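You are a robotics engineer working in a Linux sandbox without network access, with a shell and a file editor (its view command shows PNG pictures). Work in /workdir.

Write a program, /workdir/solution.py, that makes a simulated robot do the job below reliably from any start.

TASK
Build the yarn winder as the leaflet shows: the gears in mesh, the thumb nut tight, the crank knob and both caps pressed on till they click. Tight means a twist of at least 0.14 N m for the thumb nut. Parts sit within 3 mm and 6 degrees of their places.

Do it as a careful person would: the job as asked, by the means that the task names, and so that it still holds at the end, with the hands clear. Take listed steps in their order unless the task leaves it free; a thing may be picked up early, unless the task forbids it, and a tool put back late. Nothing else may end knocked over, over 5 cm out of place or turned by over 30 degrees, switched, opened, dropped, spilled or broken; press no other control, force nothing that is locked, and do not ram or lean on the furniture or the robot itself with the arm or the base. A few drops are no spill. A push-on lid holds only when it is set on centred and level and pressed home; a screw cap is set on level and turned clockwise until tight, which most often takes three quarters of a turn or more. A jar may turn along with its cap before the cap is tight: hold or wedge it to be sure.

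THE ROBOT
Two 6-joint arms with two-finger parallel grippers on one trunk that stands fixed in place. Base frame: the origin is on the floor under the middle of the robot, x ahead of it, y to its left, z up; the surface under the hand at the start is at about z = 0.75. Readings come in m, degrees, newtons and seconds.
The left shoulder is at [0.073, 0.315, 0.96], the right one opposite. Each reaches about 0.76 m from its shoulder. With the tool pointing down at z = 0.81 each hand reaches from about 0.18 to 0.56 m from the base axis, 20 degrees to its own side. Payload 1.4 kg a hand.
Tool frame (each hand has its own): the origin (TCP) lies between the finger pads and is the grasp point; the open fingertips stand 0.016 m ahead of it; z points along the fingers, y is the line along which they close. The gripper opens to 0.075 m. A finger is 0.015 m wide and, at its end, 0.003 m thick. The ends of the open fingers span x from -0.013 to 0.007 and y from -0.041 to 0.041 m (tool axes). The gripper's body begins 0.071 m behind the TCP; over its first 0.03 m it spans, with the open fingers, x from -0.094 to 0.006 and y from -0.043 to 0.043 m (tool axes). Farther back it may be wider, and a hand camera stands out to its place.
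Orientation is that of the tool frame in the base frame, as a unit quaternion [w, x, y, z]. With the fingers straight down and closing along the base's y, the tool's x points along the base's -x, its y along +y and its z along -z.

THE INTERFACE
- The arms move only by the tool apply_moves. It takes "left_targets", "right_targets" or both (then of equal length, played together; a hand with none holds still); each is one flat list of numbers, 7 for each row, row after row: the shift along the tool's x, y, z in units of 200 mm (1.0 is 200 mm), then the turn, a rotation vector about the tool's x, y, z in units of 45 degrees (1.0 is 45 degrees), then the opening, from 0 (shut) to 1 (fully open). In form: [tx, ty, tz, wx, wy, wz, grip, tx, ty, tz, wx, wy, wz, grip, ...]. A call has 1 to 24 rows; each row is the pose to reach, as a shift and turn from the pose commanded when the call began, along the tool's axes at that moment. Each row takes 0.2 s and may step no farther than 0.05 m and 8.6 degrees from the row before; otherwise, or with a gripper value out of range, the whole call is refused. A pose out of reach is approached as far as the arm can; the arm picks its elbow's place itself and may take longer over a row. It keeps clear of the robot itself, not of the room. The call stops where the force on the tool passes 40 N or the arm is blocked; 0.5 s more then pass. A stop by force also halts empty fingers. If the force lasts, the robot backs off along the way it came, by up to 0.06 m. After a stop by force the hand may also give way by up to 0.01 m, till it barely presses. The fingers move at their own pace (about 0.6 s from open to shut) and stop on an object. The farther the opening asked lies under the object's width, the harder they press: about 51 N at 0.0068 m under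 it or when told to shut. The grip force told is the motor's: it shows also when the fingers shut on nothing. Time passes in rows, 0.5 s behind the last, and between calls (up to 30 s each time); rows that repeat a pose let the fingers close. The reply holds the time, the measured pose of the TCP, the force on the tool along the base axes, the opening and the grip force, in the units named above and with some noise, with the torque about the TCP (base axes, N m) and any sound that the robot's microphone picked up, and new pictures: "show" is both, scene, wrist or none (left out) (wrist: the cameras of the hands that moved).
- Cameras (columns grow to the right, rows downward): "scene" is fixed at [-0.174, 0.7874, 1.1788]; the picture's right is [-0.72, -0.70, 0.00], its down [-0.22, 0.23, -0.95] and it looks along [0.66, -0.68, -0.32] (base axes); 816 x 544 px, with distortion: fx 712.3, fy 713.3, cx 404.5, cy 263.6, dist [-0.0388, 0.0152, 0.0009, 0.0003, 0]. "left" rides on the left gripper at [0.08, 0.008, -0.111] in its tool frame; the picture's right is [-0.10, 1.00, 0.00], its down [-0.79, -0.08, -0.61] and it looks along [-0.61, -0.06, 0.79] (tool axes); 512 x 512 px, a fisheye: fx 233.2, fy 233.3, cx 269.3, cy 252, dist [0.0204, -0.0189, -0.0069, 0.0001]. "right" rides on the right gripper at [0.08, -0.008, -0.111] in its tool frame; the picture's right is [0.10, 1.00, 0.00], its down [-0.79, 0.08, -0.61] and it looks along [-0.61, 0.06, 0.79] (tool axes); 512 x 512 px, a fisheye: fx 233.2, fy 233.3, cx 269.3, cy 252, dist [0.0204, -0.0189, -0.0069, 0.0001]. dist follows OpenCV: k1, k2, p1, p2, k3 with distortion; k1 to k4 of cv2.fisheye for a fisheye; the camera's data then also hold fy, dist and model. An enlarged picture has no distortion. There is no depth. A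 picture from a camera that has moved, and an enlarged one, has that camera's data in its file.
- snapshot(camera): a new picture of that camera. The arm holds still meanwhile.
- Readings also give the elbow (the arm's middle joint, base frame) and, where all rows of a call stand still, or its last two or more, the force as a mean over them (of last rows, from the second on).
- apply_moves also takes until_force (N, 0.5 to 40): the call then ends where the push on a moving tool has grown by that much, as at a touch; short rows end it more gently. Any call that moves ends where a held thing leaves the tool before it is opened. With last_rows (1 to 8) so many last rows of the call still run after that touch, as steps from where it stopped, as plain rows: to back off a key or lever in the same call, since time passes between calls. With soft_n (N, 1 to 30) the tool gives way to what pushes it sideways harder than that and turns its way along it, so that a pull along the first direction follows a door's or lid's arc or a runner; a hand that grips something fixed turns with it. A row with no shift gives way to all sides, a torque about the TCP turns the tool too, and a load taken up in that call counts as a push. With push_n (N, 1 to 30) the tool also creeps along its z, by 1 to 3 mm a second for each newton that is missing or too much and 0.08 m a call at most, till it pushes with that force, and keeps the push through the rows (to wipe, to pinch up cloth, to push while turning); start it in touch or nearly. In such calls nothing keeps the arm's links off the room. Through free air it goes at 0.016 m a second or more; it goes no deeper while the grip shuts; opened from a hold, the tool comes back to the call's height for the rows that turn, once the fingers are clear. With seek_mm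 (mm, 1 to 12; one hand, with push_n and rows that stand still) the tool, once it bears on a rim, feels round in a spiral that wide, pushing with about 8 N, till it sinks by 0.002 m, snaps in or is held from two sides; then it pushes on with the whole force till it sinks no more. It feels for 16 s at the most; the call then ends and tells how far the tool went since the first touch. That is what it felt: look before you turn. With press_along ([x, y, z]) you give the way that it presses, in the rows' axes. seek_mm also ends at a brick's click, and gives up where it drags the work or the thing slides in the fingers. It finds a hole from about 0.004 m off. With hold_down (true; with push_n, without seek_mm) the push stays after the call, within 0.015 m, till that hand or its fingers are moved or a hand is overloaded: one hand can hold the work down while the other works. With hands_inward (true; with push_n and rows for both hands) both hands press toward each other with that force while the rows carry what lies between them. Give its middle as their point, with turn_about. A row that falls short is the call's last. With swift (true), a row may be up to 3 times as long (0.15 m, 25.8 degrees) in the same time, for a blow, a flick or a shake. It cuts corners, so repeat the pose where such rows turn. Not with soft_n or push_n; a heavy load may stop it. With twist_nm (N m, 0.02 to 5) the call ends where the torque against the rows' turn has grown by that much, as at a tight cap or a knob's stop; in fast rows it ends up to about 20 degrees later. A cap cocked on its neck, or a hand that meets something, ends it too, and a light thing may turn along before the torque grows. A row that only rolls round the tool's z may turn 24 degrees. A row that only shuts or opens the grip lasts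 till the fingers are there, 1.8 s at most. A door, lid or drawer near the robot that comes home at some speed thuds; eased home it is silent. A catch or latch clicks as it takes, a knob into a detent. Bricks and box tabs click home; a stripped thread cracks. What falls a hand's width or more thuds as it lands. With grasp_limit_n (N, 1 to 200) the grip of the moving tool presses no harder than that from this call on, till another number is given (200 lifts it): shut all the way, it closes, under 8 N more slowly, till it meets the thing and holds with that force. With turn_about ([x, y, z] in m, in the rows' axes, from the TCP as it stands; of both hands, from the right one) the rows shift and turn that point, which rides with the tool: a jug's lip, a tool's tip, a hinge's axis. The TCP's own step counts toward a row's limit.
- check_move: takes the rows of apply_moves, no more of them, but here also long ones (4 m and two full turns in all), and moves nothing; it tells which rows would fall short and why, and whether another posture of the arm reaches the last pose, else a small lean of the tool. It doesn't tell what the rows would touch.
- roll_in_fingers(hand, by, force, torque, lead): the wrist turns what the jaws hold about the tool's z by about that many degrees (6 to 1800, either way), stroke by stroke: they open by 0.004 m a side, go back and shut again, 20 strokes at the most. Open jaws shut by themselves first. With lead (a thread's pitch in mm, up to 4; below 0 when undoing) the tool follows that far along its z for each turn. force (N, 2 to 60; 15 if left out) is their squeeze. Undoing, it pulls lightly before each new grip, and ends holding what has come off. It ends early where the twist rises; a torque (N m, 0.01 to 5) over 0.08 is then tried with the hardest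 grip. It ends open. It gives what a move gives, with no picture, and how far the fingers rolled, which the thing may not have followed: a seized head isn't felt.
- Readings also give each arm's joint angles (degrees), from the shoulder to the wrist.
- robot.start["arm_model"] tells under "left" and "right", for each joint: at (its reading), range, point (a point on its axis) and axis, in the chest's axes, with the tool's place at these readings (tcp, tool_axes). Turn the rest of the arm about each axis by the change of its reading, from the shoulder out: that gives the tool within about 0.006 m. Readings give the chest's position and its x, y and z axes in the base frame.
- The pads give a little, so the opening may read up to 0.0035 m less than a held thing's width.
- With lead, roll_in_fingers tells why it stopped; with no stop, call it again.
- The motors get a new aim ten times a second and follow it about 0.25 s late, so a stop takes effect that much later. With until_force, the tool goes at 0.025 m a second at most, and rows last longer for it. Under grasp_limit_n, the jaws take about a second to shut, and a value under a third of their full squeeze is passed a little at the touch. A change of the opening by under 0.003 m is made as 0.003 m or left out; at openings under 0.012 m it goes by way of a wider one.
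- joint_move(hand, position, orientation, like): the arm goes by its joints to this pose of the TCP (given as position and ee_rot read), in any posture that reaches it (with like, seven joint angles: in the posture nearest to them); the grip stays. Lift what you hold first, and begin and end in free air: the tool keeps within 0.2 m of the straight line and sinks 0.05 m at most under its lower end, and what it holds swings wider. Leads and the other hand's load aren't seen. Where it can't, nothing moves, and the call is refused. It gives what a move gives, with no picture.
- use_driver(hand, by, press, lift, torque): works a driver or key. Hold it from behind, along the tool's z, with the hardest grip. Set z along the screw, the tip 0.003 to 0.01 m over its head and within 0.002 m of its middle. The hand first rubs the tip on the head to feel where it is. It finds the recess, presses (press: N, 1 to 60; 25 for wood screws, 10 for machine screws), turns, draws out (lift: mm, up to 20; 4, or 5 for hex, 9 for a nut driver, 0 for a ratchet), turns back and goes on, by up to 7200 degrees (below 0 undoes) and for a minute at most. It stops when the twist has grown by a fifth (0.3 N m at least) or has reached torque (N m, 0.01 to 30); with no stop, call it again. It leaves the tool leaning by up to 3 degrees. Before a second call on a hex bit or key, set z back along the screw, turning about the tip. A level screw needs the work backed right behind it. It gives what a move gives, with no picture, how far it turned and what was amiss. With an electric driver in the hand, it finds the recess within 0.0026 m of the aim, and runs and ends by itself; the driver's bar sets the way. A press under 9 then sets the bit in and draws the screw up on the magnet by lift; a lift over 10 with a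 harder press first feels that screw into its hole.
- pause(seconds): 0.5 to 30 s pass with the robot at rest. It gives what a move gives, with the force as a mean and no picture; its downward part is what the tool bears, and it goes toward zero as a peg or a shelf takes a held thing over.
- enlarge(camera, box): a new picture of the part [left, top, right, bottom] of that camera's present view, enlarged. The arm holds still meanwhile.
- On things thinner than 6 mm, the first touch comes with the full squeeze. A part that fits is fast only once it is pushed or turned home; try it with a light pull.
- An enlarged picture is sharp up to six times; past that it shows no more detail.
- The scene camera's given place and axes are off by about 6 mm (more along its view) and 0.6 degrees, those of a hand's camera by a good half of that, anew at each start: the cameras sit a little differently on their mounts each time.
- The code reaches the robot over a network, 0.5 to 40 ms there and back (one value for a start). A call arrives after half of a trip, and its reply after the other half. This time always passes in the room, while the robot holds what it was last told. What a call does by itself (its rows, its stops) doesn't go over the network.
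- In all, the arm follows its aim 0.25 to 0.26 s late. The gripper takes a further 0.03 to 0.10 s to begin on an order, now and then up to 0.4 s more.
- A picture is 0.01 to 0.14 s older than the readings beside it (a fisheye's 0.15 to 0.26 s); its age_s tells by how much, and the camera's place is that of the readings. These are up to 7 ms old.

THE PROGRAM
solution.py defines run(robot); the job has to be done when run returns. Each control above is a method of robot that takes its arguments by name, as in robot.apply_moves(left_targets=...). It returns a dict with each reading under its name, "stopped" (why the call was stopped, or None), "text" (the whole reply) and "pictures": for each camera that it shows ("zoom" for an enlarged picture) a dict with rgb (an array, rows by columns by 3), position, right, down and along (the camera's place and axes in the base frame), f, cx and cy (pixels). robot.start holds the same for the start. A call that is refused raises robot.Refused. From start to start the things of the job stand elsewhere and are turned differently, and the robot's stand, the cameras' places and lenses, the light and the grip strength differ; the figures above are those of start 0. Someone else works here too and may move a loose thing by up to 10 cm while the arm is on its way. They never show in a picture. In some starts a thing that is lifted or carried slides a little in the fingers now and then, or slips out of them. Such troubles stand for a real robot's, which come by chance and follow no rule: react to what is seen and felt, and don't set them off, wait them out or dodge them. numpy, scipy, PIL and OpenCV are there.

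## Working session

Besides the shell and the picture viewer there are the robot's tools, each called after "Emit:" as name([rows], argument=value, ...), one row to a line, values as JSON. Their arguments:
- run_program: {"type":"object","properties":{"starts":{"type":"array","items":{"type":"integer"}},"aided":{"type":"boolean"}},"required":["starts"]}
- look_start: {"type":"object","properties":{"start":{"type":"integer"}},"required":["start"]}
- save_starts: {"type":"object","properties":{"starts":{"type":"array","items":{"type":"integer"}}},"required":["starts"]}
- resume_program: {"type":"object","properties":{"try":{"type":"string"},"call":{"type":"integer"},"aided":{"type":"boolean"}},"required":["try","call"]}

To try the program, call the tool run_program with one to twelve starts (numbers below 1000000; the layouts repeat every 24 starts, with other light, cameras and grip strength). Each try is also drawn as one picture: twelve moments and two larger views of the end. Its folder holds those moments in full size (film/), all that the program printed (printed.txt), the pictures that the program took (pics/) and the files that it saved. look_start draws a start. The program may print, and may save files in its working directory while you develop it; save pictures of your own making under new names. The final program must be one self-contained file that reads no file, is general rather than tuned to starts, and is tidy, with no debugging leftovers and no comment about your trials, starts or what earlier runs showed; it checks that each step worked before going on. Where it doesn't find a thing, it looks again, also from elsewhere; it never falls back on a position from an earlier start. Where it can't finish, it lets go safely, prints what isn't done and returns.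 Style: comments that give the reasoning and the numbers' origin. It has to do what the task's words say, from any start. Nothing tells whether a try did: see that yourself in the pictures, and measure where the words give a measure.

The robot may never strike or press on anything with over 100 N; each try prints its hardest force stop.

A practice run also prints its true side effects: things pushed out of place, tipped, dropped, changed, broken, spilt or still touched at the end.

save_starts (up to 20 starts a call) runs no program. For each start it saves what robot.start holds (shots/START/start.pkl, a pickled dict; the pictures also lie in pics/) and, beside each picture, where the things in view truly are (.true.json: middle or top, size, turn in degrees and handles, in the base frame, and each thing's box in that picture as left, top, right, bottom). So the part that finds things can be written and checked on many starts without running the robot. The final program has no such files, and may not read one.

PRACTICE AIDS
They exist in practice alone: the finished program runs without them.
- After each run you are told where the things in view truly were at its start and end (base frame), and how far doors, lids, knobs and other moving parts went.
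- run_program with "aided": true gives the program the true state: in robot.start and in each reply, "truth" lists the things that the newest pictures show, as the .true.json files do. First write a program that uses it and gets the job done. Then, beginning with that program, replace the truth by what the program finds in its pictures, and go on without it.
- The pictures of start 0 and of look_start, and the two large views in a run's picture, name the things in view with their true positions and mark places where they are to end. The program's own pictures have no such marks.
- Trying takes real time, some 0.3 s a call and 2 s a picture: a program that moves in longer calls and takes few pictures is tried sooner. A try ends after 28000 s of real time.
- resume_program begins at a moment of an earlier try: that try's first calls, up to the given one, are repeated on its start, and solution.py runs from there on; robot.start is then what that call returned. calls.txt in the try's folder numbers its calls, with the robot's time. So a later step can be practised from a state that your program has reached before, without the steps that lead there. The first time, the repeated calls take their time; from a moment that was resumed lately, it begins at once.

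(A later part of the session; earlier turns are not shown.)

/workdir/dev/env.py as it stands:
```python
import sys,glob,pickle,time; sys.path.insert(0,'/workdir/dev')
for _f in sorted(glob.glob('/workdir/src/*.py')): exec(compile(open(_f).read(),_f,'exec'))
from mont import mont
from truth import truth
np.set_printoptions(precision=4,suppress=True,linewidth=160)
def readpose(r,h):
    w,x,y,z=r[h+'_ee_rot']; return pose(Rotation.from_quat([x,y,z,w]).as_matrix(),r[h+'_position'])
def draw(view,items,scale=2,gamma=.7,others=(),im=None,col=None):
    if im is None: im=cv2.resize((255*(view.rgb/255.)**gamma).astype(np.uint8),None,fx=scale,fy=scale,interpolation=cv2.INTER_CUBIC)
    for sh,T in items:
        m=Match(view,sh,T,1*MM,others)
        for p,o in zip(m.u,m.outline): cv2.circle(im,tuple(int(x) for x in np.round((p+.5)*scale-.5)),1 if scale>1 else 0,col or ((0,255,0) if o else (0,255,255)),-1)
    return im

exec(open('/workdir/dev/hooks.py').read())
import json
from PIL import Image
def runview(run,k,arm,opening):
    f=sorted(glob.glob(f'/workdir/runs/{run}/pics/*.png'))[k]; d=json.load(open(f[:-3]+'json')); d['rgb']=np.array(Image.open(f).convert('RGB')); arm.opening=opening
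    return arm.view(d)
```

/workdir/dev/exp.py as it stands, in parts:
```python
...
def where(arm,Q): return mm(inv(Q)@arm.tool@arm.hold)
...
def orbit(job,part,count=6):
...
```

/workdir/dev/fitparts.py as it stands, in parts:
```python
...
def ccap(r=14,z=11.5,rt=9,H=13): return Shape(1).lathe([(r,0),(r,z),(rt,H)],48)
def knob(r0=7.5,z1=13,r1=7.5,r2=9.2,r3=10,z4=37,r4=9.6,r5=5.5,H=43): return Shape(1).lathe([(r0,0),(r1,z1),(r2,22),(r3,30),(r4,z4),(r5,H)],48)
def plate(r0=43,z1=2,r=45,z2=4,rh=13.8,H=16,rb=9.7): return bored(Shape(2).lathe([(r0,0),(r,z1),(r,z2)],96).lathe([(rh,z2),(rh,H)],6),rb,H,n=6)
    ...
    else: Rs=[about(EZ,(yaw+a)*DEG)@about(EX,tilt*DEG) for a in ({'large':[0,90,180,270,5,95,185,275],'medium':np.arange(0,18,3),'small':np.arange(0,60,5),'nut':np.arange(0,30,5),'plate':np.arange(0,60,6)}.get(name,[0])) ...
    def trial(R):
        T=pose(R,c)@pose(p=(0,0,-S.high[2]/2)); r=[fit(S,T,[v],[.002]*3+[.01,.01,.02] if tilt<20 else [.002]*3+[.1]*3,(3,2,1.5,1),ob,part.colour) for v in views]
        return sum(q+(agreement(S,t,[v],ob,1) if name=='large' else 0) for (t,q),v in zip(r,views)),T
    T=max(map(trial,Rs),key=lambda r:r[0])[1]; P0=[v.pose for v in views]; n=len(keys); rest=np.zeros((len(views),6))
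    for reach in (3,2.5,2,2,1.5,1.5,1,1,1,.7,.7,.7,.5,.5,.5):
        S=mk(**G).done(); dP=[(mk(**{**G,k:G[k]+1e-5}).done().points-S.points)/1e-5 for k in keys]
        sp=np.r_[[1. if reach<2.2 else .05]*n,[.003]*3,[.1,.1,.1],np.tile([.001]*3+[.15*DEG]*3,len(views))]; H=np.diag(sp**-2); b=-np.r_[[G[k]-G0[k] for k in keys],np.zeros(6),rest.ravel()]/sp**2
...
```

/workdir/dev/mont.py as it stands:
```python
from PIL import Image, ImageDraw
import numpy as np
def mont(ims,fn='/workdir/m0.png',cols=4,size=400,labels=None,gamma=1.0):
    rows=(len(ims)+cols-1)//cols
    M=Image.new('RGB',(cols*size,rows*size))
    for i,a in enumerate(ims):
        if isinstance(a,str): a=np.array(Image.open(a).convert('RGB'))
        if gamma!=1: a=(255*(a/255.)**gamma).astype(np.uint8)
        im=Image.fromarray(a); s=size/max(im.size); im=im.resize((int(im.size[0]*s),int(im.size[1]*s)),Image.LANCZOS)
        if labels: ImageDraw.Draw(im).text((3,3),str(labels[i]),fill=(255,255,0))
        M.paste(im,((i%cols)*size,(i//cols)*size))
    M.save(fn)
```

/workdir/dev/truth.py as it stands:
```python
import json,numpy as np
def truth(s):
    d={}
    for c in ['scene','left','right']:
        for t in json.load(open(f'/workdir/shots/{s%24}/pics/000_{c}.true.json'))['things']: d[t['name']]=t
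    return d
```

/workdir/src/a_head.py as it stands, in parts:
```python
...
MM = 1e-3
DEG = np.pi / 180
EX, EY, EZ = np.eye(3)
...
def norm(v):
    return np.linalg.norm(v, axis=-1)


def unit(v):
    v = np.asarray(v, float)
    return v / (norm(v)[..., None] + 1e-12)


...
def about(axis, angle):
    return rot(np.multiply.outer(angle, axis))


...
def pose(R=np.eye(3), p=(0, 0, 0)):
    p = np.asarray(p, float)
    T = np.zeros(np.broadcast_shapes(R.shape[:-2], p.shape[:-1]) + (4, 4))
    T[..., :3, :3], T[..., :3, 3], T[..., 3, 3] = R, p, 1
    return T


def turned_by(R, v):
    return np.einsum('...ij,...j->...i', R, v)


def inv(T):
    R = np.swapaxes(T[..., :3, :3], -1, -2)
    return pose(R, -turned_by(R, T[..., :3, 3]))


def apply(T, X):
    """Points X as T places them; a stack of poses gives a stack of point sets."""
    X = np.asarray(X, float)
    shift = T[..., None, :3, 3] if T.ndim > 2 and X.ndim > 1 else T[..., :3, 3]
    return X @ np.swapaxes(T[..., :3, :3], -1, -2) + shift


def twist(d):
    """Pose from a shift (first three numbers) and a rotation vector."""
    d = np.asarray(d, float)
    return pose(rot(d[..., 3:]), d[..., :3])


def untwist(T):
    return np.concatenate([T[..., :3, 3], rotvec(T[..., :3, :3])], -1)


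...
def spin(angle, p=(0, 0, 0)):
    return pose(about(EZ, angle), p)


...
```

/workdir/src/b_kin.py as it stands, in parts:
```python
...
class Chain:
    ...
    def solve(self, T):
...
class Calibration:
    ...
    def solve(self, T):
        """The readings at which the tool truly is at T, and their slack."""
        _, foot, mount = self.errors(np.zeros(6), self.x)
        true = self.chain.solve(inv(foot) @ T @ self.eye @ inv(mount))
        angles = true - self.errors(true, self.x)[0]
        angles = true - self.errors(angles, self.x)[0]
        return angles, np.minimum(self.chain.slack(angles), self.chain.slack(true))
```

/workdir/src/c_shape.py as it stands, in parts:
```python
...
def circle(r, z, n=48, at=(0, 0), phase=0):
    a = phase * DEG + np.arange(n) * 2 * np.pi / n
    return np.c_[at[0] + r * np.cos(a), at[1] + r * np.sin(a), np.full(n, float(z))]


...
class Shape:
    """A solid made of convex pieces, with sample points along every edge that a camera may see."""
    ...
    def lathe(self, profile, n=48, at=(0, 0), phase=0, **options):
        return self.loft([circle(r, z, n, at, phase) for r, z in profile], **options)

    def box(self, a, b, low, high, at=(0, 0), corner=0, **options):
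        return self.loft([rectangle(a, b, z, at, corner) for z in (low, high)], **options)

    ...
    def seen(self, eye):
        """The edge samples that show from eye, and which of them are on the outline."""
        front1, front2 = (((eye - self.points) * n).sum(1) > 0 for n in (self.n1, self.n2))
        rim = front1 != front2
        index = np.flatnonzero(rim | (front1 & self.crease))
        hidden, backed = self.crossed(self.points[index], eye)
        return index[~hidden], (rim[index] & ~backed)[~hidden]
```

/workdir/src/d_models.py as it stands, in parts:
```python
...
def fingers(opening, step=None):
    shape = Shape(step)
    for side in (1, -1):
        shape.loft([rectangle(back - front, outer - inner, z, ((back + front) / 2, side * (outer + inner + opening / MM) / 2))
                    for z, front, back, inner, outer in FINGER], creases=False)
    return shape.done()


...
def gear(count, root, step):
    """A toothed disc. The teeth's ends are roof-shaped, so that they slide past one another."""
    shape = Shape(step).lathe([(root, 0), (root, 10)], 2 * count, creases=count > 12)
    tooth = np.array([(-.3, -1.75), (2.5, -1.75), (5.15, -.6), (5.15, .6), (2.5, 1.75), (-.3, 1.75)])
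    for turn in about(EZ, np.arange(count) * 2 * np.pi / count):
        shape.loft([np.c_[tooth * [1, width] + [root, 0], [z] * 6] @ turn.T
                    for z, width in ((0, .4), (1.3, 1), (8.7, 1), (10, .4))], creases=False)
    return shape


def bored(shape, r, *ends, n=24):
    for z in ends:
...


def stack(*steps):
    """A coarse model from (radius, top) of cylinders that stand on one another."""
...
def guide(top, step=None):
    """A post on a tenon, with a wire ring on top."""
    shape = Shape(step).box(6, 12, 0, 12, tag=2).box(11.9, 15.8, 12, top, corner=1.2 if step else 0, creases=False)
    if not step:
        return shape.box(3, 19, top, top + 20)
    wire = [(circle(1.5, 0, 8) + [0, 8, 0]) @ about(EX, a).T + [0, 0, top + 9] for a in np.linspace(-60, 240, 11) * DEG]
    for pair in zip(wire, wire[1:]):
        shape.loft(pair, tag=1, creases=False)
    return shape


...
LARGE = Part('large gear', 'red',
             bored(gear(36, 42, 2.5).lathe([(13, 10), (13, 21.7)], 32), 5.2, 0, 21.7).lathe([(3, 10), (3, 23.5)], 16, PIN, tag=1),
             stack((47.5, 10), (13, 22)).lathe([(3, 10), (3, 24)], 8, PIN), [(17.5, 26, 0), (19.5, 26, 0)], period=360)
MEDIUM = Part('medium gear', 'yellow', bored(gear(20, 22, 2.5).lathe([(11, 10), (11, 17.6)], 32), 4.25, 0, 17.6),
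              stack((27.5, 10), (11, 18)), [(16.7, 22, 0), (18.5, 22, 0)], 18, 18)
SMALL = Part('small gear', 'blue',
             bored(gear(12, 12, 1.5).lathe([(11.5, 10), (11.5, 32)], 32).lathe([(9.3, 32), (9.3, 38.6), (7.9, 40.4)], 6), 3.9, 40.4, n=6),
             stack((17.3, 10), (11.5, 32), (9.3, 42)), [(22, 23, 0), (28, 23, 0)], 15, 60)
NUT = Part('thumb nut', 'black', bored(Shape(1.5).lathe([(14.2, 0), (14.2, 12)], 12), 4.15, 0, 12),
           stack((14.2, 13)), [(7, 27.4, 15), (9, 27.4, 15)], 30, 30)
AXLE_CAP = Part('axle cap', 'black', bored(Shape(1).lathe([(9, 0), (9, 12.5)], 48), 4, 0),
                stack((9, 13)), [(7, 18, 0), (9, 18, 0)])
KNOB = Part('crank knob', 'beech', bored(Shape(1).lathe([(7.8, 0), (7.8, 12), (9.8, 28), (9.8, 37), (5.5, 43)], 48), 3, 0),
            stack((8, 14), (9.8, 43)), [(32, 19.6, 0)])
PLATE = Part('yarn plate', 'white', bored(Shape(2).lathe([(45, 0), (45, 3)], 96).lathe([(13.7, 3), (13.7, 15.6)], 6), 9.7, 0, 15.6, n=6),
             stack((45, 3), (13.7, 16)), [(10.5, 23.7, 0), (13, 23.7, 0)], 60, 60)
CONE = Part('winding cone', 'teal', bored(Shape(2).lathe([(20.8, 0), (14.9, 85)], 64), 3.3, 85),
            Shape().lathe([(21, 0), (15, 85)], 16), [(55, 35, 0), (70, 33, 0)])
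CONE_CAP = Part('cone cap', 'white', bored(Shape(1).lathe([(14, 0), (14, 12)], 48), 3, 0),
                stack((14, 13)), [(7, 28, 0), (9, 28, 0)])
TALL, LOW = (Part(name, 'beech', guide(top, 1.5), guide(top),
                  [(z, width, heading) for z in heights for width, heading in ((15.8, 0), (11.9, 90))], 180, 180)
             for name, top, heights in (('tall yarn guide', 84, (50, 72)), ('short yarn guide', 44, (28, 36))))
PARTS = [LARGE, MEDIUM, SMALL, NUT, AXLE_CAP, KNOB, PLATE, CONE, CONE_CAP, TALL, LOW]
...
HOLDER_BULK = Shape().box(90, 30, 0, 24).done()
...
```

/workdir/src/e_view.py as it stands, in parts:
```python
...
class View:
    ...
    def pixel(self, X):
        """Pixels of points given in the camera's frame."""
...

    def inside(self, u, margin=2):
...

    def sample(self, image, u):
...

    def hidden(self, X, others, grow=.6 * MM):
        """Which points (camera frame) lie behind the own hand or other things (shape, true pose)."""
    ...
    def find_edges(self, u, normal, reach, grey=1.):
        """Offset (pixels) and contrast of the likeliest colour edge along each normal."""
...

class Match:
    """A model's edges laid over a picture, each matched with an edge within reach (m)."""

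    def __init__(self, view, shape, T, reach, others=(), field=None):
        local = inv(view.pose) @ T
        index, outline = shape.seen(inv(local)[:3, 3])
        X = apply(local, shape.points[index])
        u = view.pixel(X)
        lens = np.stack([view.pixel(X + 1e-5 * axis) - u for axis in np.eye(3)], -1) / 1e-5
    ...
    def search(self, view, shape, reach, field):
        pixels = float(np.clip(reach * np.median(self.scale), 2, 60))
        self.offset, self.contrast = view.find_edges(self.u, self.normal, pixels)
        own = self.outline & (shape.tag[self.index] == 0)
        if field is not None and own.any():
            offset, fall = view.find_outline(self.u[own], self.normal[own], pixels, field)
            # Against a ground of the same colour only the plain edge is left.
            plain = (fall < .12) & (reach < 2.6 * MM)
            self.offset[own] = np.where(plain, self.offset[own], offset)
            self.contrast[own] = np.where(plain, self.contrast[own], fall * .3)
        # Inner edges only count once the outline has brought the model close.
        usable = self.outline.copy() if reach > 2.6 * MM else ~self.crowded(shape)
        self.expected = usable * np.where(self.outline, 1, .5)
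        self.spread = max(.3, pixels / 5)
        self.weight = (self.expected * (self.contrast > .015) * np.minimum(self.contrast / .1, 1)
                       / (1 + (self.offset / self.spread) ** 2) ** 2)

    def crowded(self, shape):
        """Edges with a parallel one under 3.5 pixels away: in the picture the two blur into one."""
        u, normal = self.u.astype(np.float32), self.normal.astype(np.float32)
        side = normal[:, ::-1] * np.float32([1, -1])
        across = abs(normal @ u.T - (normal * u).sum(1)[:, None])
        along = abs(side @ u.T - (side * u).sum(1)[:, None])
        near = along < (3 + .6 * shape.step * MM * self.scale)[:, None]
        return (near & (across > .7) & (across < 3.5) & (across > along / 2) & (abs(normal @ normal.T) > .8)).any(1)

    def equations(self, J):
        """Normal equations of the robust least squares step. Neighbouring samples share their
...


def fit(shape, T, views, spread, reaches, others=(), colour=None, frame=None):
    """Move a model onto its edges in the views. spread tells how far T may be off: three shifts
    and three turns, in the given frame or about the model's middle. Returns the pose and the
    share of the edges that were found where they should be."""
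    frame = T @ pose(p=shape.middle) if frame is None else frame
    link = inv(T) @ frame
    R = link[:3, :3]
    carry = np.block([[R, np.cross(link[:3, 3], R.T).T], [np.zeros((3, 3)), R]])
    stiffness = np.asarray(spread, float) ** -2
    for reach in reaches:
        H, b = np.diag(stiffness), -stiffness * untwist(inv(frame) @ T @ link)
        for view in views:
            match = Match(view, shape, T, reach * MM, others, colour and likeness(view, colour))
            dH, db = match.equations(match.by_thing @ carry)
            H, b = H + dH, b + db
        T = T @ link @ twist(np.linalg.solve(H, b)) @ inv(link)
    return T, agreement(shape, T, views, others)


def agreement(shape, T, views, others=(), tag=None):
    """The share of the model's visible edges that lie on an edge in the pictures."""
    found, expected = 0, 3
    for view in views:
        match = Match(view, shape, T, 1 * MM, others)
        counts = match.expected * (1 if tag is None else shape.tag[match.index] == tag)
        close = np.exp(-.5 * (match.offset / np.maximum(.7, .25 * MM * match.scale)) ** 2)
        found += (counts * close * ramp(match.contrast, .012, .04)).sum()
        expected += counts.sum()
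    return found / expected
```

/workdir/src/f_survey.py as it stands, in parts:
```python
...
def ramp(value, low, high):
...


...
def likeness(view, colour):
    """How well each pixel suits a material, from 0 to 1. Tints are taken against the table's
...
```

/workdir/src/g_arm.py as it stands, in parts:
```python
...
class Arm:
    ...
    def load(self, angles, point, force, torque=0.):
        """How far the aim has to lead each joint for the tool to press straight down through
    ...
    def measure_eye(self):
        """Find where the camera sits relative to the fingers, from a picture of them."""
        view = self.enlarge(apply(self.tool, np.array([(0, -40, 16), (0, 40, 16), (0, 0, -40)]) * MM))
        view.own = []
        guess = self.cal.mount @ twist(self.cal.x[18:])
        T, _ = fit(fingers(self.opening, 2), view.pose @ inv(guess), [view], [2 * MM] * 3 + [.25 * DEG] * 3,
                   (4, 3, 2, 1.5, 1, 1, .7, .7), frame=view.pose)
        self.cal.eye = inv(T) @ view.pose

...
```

View /workdir/m0.png

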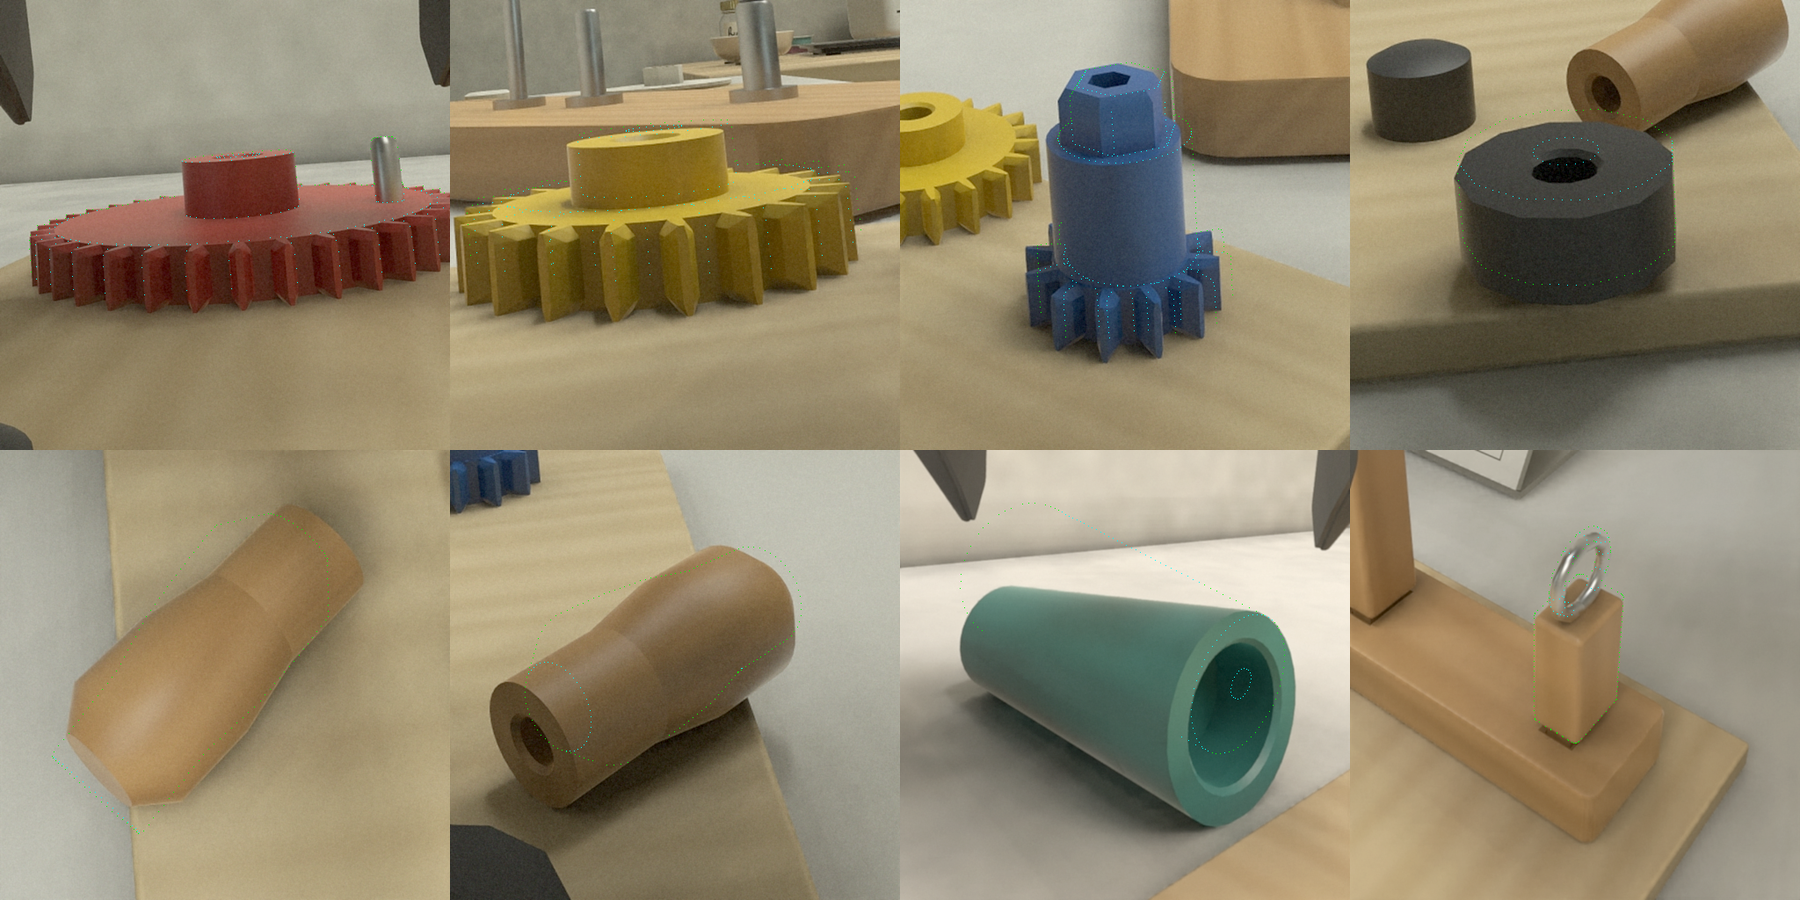

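```bash
cd /workdir && export OMP_NUM_THREADS=1 && python3 - <<'E'
s=open('src/e_view.py').read()
a=s.index("class Match:"); 
s=s[:a]+'''class Edges:
    """The edges of a model that show in a picture: their pixels u and outward normals."""

    def __init__(self, view, shape, T, others=()):
        local = inv(view.pose) @ T
        index, outline = shape.seen(inv(local)[:3, 3])
        X = apply(local, shape.points[index])
        u = view.pixel(X)
        lens = np.stack([view.pixel(X + 1e-5 * axis) - u for axis in np.eye(3)], -1) / 1e-5
        along = turned_by(lens, shape.along[index] @ local[:3, :3].T)
        keep = view.inside(u) & (X[:, 2] > .01) & (norm(along) > .2 * view.f[0] / norm(X))
        keep[keep] = ~view.hidden(X[keep], others)
        self.index, self.outline, X, self.u, lens, along = (a[keep] for a in (index, outline, X, u, lens, along))
        self.view, self.shape, self.own = view, shape, self.outline & (shape.tag[self.index] == 0)
        self.normal = unit(along)[:, ::-1] * [1, -1]
        outward = turned_by(lens, (shape.n1 + shape.n2)[self.index] @ local[:3, :3].T)
        self.normal[(self.normal * outward).sum(1) < 0] *= -1
        # Pixels along the normal for a small twist of the camera, and for one of the thing.
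        push = np.einsum('ni,nij->nj', self.normal, lens)
        self.by_camera = -np.c_[push, np.cross(X, push)]
        push = push @ local[:3, :3]
        self.by_thing = np.c_[push, np.cross(shape.points[self.index], push)]
        self.scale = norm(push)  # pixels per metre

    def rate(self, poses, colour, gap, most):
        """How well these edges suit the picture at each of many poses, and how many were tried. The
        picture is probed gap metres to both sides: the colours should differ, the inner be the thing's."""
        view = self.view
        pick = np.flatnonzero(self.outline | (np.arange(len(self.u)) % 2 == 0))
        pick = pick[np.linspace(0, len(pick) - 1, min(most, len(pick))).astype(int)]
        u = view.pixel(apply((inv(view.pose) @ poses).astype(np.float32), np.float32(self.shape.points[self.index[pick]])))
        step = self.normal[pick] * np.maximum(1, gap * self.scale[pick, None])
        (inner, like), (outer, unlike) = ((view.sample(view.colour, v), view.sample(likeness(view, colour), v)) for v in (u - step, u + step))
        contrast = ramp(norm(inner - outer) / (inner[..., 0] + outer[..., 0] + 24), .01, .07)
        return (np.where(self.own[pick], like - unlike + .3 * like, 0) + .6 * contrast).sum(1), len(pick)


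class Match(Edges):
    """A model's edges, each matched with an edge of the picture within reach (m)."""

    def __init__(self, view, shape, T, reach, others=(), field=None):
        super().__init__(view, shape, T, others)
        self.offset = self.contrast = self.weight = self.expected = np.zeros(len(self.u))
        self.spread = 1.
        if len(self.u):
            self.search(view, reach, field)

    def search(self, view, reach, field):
        pixels, own = float(np.clip(reach * np.median(self.scale), 2, 60)), self.own
        self.offset, self.contrast = view.find_edges(self.u, self.normal, pixels)
'''+s[s.index("        if field is not None and own.any():"):s.index("def fit(")].replace("self.crowded(shape)","self.crowded()").replace("def crowded(self, shape)","def crowded(self)").replace(".6 * shape.step",".6 * self.shape.step")+'''def narrow_down(shape, T, views, colour, spread, others=(), frame=None, count=480):
    """Try many poses around T, then ever closer around the best of them. spread tells how far T may
    be off: three shifts and three turns, in the given frame or about the model's middle.
    Returns the best pose and its rating, about 1.5 if it suits well."""
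    frame = T @ pose(p=shape.middle) if frame is None else frame
    edges = [found for found in (Edges(view, shape, T, others) for view in views) if len(found.u) > 8]
    if not edges:
        return T, 0.
    random, best = np.random.default_rng(0), np.zeros((12, 6))
    for scale in (1.1, .5, .25, .12):
        draws = np.r_[best, np.repeat(best, count // 12, 0) + scale * random.standard_normal((count // 12 * 12, 6))]
        poses = frame @ twist(draws * spread) @ inv(frame) @ T
        gap = np.clip(.6 * scale * max(spread[:3]), .3 * MM, 4 * MM)
        totals, tried = zip(*(found.rate(poses, colour, gap, max(60, 200 // len(edges))) for found in edges))
        rating = sum(totals) / (sum(tried) + 10)
        order = np.argsort(.008 * (draws ** 2).sum(1) - rating)[:12]
        best = draws[order]
    return poses[order[0]], rating[order[0]]


def refine(shape, T, views, colour, spread, others=(), frame=None, prior=None, reaches=(1.5, 1.5, 1, 1, .7, .7)):
    """Pull a model that is nearly right onto the edges in the views, by least squares.
    Returns the pose and the share of the edges that were found where they should be."""
    prior = T if prior is None else prior
    frame = prior @ pose(p=shape.middle) if frame is None else frame
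    link = inv(prior) @ frame
    R = link[:3, :3]
    carry = np.block([[R, np.cross(link[:3, 3], R.T).T], [np.zeros((3, 3)), R]])
    stiffness = np.asarray(spread, float) ** -2
    for reach in reaches:
        H, b = np.diag(stiffness), -stiffness * untwist(inv(frame) @ T @ link)
        for view in views:
            match = Match(view, shape, T, reach * MM, others, likeness(view, colour))
            dH, db = match.equations(match.by_thing @ carry)
            H, b = H + dH, b + db
        T = T @ link @ twist(np.linalg.solve(H, b)) @ inv(link)
    return T, agreement(shape, T, views, others)


def fit(shape, T, views, colour, spread, others=(), frame=None):
    close = narrow_down(shape, T, views, colour, spread, others, frame)[0]
    return refine(shape, close, views, colour, spread, others, frame, T)


def within(shift, turn):
    """A spread from millimetres and degrees, each one number or three."""
    return np.r_[np.ones(3) * shift * MM, np.ones(3) * turn * DEG]


'''+s[s.index("def agreement("):]
open('src/e_view.py','w').write(s)

s=open('src/g_arm.py').read()
s=s.replace("""        T, _ = fit(fingers(self.opening, 2), view.pose @ inv(guess), [view], [2 * MM] * 3 + [.25 * DEG] * 3,
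                   (4, 3, 2, 1.5, 1, 1, .7, .7), frame=view.pose)""","""        T, _ = fit(fingers(self.opening, 2), view.pose @ inv(guess), [view], 'black', within(2, .25), frame=view.pose)""")
open('src/g_arm.py','w').write(s)

s=open('src/d_models.py').read()
s=s.replace("""[(-.3, -1.75), (2.5, -1.75), (5.15, -.6), (5.15, .6), (2.5, 1.75), (-.3, 1.75)]""","""[(-.3, -1.85), (2.2, -1.85), (5.1, -.6), (5.1, .6), (2.2, 1.85), (-.3, 1.85)]""").replace("((0, .4), (1.3, 1), (8.7, 1), (10, .4))","((0, .4), (1.5, 1), (8.5, 1), (10, .4))")
s=s.replace("(13, 21.7)], 32), 5.2, 0, 21.7).lathe([(3, 10), (3, 23.5)]","(13, 22)], 32), 5.2, 0, 22).lathe([(3, 10), (3, 23), (2.2, 24)]")
s=s.replace("(11, 17.6)], 32), 4.25, 0, 17.6)","(11, 18)], 32), 4.2, 0, 18)")
s=s.replace("[(9.3, 32), (9.3, 38.6), (7.9, 40.4)], 6), 3.9, 40.4, n=6)","[(9.25, 32), (9.25, 40.4), (7.9, 42)], 6), 3.7, 42, n=6)")
s=s.replace("""bored(Shape(1.5).lathe([(14.2, 0), (14.2, 12)], 12), 4.15, 0, 12),
           stack((14.2, 13)), [(7, 27.4, 15), (9, 27.4, 15)], 30, 30)""","""bored(Shape(1.5).lathe([(9, 0), (9, 3)], 32).lathe([(14, 3), (14, 14)], 12), 4.3, 0, 14),
           stack((9, 3), (14, 14)), [(8.5, 27, 15), (10.5, 27, 15)], 30, 30)""")
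s=s.replace("lathe([(9, 0), (9, 12.5)], 48), 4, 0)","lathe([(9.05, 0), (9.05, 11.5), (5.6, 13)], 48), 4.3, 0)")
s=s.replace("lathe([(14, 0), (14, 12)], 48), 3, 0)","lathe([(14.05, 0), (14.05, 11.3), (9.3, 13)], 48), 3.3, 0)")
s=s.replace("""lathe([(45, 0), (45, 3)], 96).lathe([(13.7, 3), (13.7, 15.6)], 6), 9.7, 0, 15.6, n=6),
             stack((45, 3), (13.7, 16)), [(10.5, 23.7, 0), (13, 23.7, 0)]""","""lathe([(43, 0), (45.05, 2), (45.05, 4)], 96).lathe([(13.9, 4), (13.9, 16)], 6), 9.6, 0, 16, n=6),
             stack((45, 4), (13.9, 16)), [(11.5, 24, 0), (13.5, 24, 0)]""")
s=s.replace("bored(Shape(2).lathe([(20.8, 0), (14.9, 85)], 64), 3.3, 85)","bored(bored(Shape(2).lathe([(21, 0), (15, 85)], 64), 3.3, 85), 15.5, 0, n=48)")
s=s.replace("box(6, 12, 0, 12, tag=2).box(11.9, 15.8, 12, top,","box(6, 12, 0, 14, tag=2).box(11.8, 15.9, 14, top,").replace("circle(1.5, 0, 8) + [0, 8, 0]) @ about(EX, a).T + [0, 0, top + 9]","circle(1.4, 0, 8) + [0, 8.1, 0]) @ about(EX, a).T + [0, 0, top + 9.3]").replace("top, top + 20)","top, top + 19)")
s=s.replace("'tall yarn guide', 84,","'tall yarn guide', 85,").replace("'short yarn guide', 44,","'short yarn guide', 45,").replace("((15.8, 0), (11.9, 90))","((16, 0), (12, 90))")
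open('src/d_models.py','w').write(s)
E
cat > dev/t.py <<'E'
exec(open('/workdir/dev/env.py').read())
O=load('runs/018_start3/orbit.pkl'); job=load('runs/018_start3/job38.pkl'); ims=[]
for p in PARTS:
    if p is KNOB: continue
    (c,yaw,tilt),views=O[p.name]; T=job.places[p]@spin(30*DEG*(p in(SMALL,PLATE))); out=[]; t0=time.time()
    ob=[(o.shape,T) for o,T in job.places.items() if o is not p and o is not KNOB]+[(f.bulk,f.pose) for f in job.fixtures[:1]]+[(HOLDER_BULK,job.places[TALL]@pose(p=(-.03*0,0,-.012)))]*(p in(TALL,LOW))
    for v in views:
        T2,q=fit(p.shape,T,[v],p.colour,within(2.5,(1,1,3)),ob); out.append(f"{q:.2f} {np.round((T2-T)[:3,3]*1e3,1)}")
        if q<.6: ims.append(draw(v,[(p.shape,T2)],1,others=ob)[::-1,::-1])
    print(p.name,' | '.join(out),round((time.time()-t0)/6,2))
mont(ims[:12],cols=6,size=320)
E
python3 dev/t.py
```

```text
large gear 0.86 [ 0.5  0.7 -1.9] | 0.77 [ 0.8  3.1 -2.2] | 0.94 [0.7 0.8 0.3] | 0.86 [-0.5 -1.2 -1.6] | 0.88 [ 0.1  2.4 -1. ] | 0.89 [-0.4  0.9 -1.5] 0.13
medium gear 0.68 [ 0.   0.5 -1.5] | 0.79 [ 2.1  2.9 -2.3] | 0.91 [1.8 1.6 0.3] | 0.87 [-0.1 -0.7 -0.7] | 0.89 [ 1.   2.4 -0.9] | 0.88 [ 0.3 -1.6 -1.5] 0.08
small gear 0.88 [ 1.5 -0.8 -1.5] | 0.77 [ 2.8  2.4 -2.2] | 0.80 [-0.6  1.6  0.3] | 0.88 [ 1.9  1.4 -0.9] | 0.87 [-0.6 -0.2 -1.9] | 0.86 [ 0.1  0.6 -0.6] 0.09
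thumb nut 0.83 [ 0.9  1.9 -0.4] | 0.73 [ 1.1  2.3 -1.2] | 0.81 [0.5 1.  1.2] | 0.80 [ 2.6  3.8 -1.8] | 0.88 [1.  0.1 0.3] | 0.56 [-0.5 -0.  -1.7] 0.04
axle cap 0.64 [0.  4.6 1.1] | 0.89 [ 2.1  1.4 -0.3] | 0.47 [ 2.1  0.4 -2. ] | 0.92 [ 1.4  0.7 -0.8] | 0.93 [ 1.6  1.5 -0.5] | 0.60 [ 0.5 -0.2 -1.2] 0.04
yarn plate 0.77 [ 1.9 -0.5  0.4] | 0.94 [-0.2 -2.6 -0.7] | 0.78 [ 1.4 -1.4 -0.5] | 0.90 [ 0.3 -1.1 -0.7] | 0.83 [ 1.4  0.2 -1.2] | 0.88 [ 0.9 -3.5 -0.1] 0.05
winding cone 0.80 [ 0.5 -1.1 -0.7] | 0.81 [ 0.5  0.5 -1.8] | 0.96 [ 0.4 -1.2 -0.5] | 0.91 [-0.1 -0.4 -1.4] | 0.68 [ 0.1 -1.  -1.2] | 0.88 [ 1.5 -0.1 -0.3] 0.04
cone cap 0.80 [ 0.3 -0.7 -0.2] | 0.92 [ 1.4 -0.6  0.1] | 0.73 [-0.3 -0.9 -0.7] | 0.83 [ 1.2  1.5 -0.8] | 0.92 [-0.1 -1.3 -0.7] | 0.93 [-0.3 -0.3 -1.2] 0.04
tall yarn guide 0.76 [ 1.6  0.3 -1.3] | 0.78 [ 1.  -1.2 -0.8] | 0.66 [ 0.1 -0.6 -2.2] | 0.04 [0. 0. 0.] | 0.80 [ 0.1 -0.2 -2.8] | 0.63 [-0.5 -1.6 -3.8] 0.06
short yarn guide 0.55 [ 0.5 -0.7 -0.2] | 0.68 [ 0.5 -0.3 -0.2] | 0.53 [ 1.5 -0.1 -1.9] | 0.48 [ 1.   0.7 -1.3] | 0.61 [-0.1 -0.7 -1.3] | 0.59 [-0.4 -0.4 -1.5] 0.07
```

```bash
cd /workdir && export OMP_NUM_THREADS=1 && python3 - <<'E'
s=open('dev/fitparts.py').read()
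a=s.index("    def trial(R):"); b=s.index("    for reach in")
s=s[:a]+'''    def trial(R):
        T=pose(R,c)@pose(p=(0,0,-S.high[2]/2)); return narrow_down(S,T,views,part.colour,within(2,(1,1,3) if tilt<20 else (6,6,1)),ob)
    T=max(map(trial,Rs),key=lambda r:r[1])[0]; P0=[v.pose for v in views]; n=len(keys); rest=np.zeros((len(views),6))
    for i,v in enumerate(views):
        t,q=fit(S,T,[v],part.colour,within(2,.1),ob); v.pose=T@inv(t)@v.pose; v.pose=pose(P0[i][:3,:3],P0[i][:3,3]+(T-t)[:3,3]); rest[i]=untwist(inv(P0[i])@v.pose)
'''+s[b:].replace("(3,2.5,2,2,1.5,1.5,1,1,1,.7,.7,.7,.5,.5,.5)","(2,2,1.5,1.5,1.5,1,1,1,.7,.7,.7,.5,.5,.5)")
s=s.replace("def knob(r0=7.5,z1=13,r1=7.5,r2=9.2,r3=10,z4=37,r4=9.6,r5=5.5,H=43): return Shape(1).lathe([(r0,0),(r1,z1),(r2,22),(r3,30),(r4,z4),(r5,H)],48)","def knob(r0=7.5,z1=14,r1=7.5,r2=9.2,z2=22,r3=10,z3=30,z4=37,r4=9.6,r5=5.5,H=43,rb=3.3): return bored(Shape(1).lathe([(r0,0),(r1,z1),(r2,z2),(r3,z3),(r4,z4),(r5,H)],48),rb,0)")
open('dev/fitparts.py','w').write(s)
E
python3 dev/fitparts.py knob cone17 tall low acap17 nut
```

```text
knob r0=7.99 z1=14.27? r1=8.02 r2=9.34 z2=22.05? r3=10.19 z3=29.85? z4=37.42? r4=10.05 r5=6.04 H=43.44 rb=3.36 | q [0.89 0.74 0.9  0.49 0.63 0.67] z 14.6 yaw -206.9
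cone17 r0=21.04 r1=15.10? H=85.00? rb=3.40? rp=15.02 | q [0.19 0.   0.04 0.4  0.22 0.25] z 10.4 yaw 83.1
tall top=84.77? a=11.86 b=15.86 ta=5.99? tb=12.04? zt=14.41? R=8.03 zc=8.86 rw=1.50 | q [0.71 0.81 0.73 0.01 0.8  0.75] z 9.4 yaw -0.4
low top=44.56 a=11.74 b=15.99 ta=6.16? tb=12.10? zt=14.05 R=8.10 zc=8.62 rw=1.53 | q [0.74 0.8  0.68 0.79 0.62 0.61] z 10.6 yaw -0.3
acap17 r=8.96 z=11.28 rt=5.59? H=13.76 rb=4.31? | q [0.47 0.57 0.58 0.54 0.36 0.51] z 10.9 yaw -1.3
nut rc=9.14? zc=3.12 r=14.19 H=14.31 rb=4.27 | q [0.84 0.88 0.87 0.75 0.9  0.9 ] z 6.3 yaw 29.7
```

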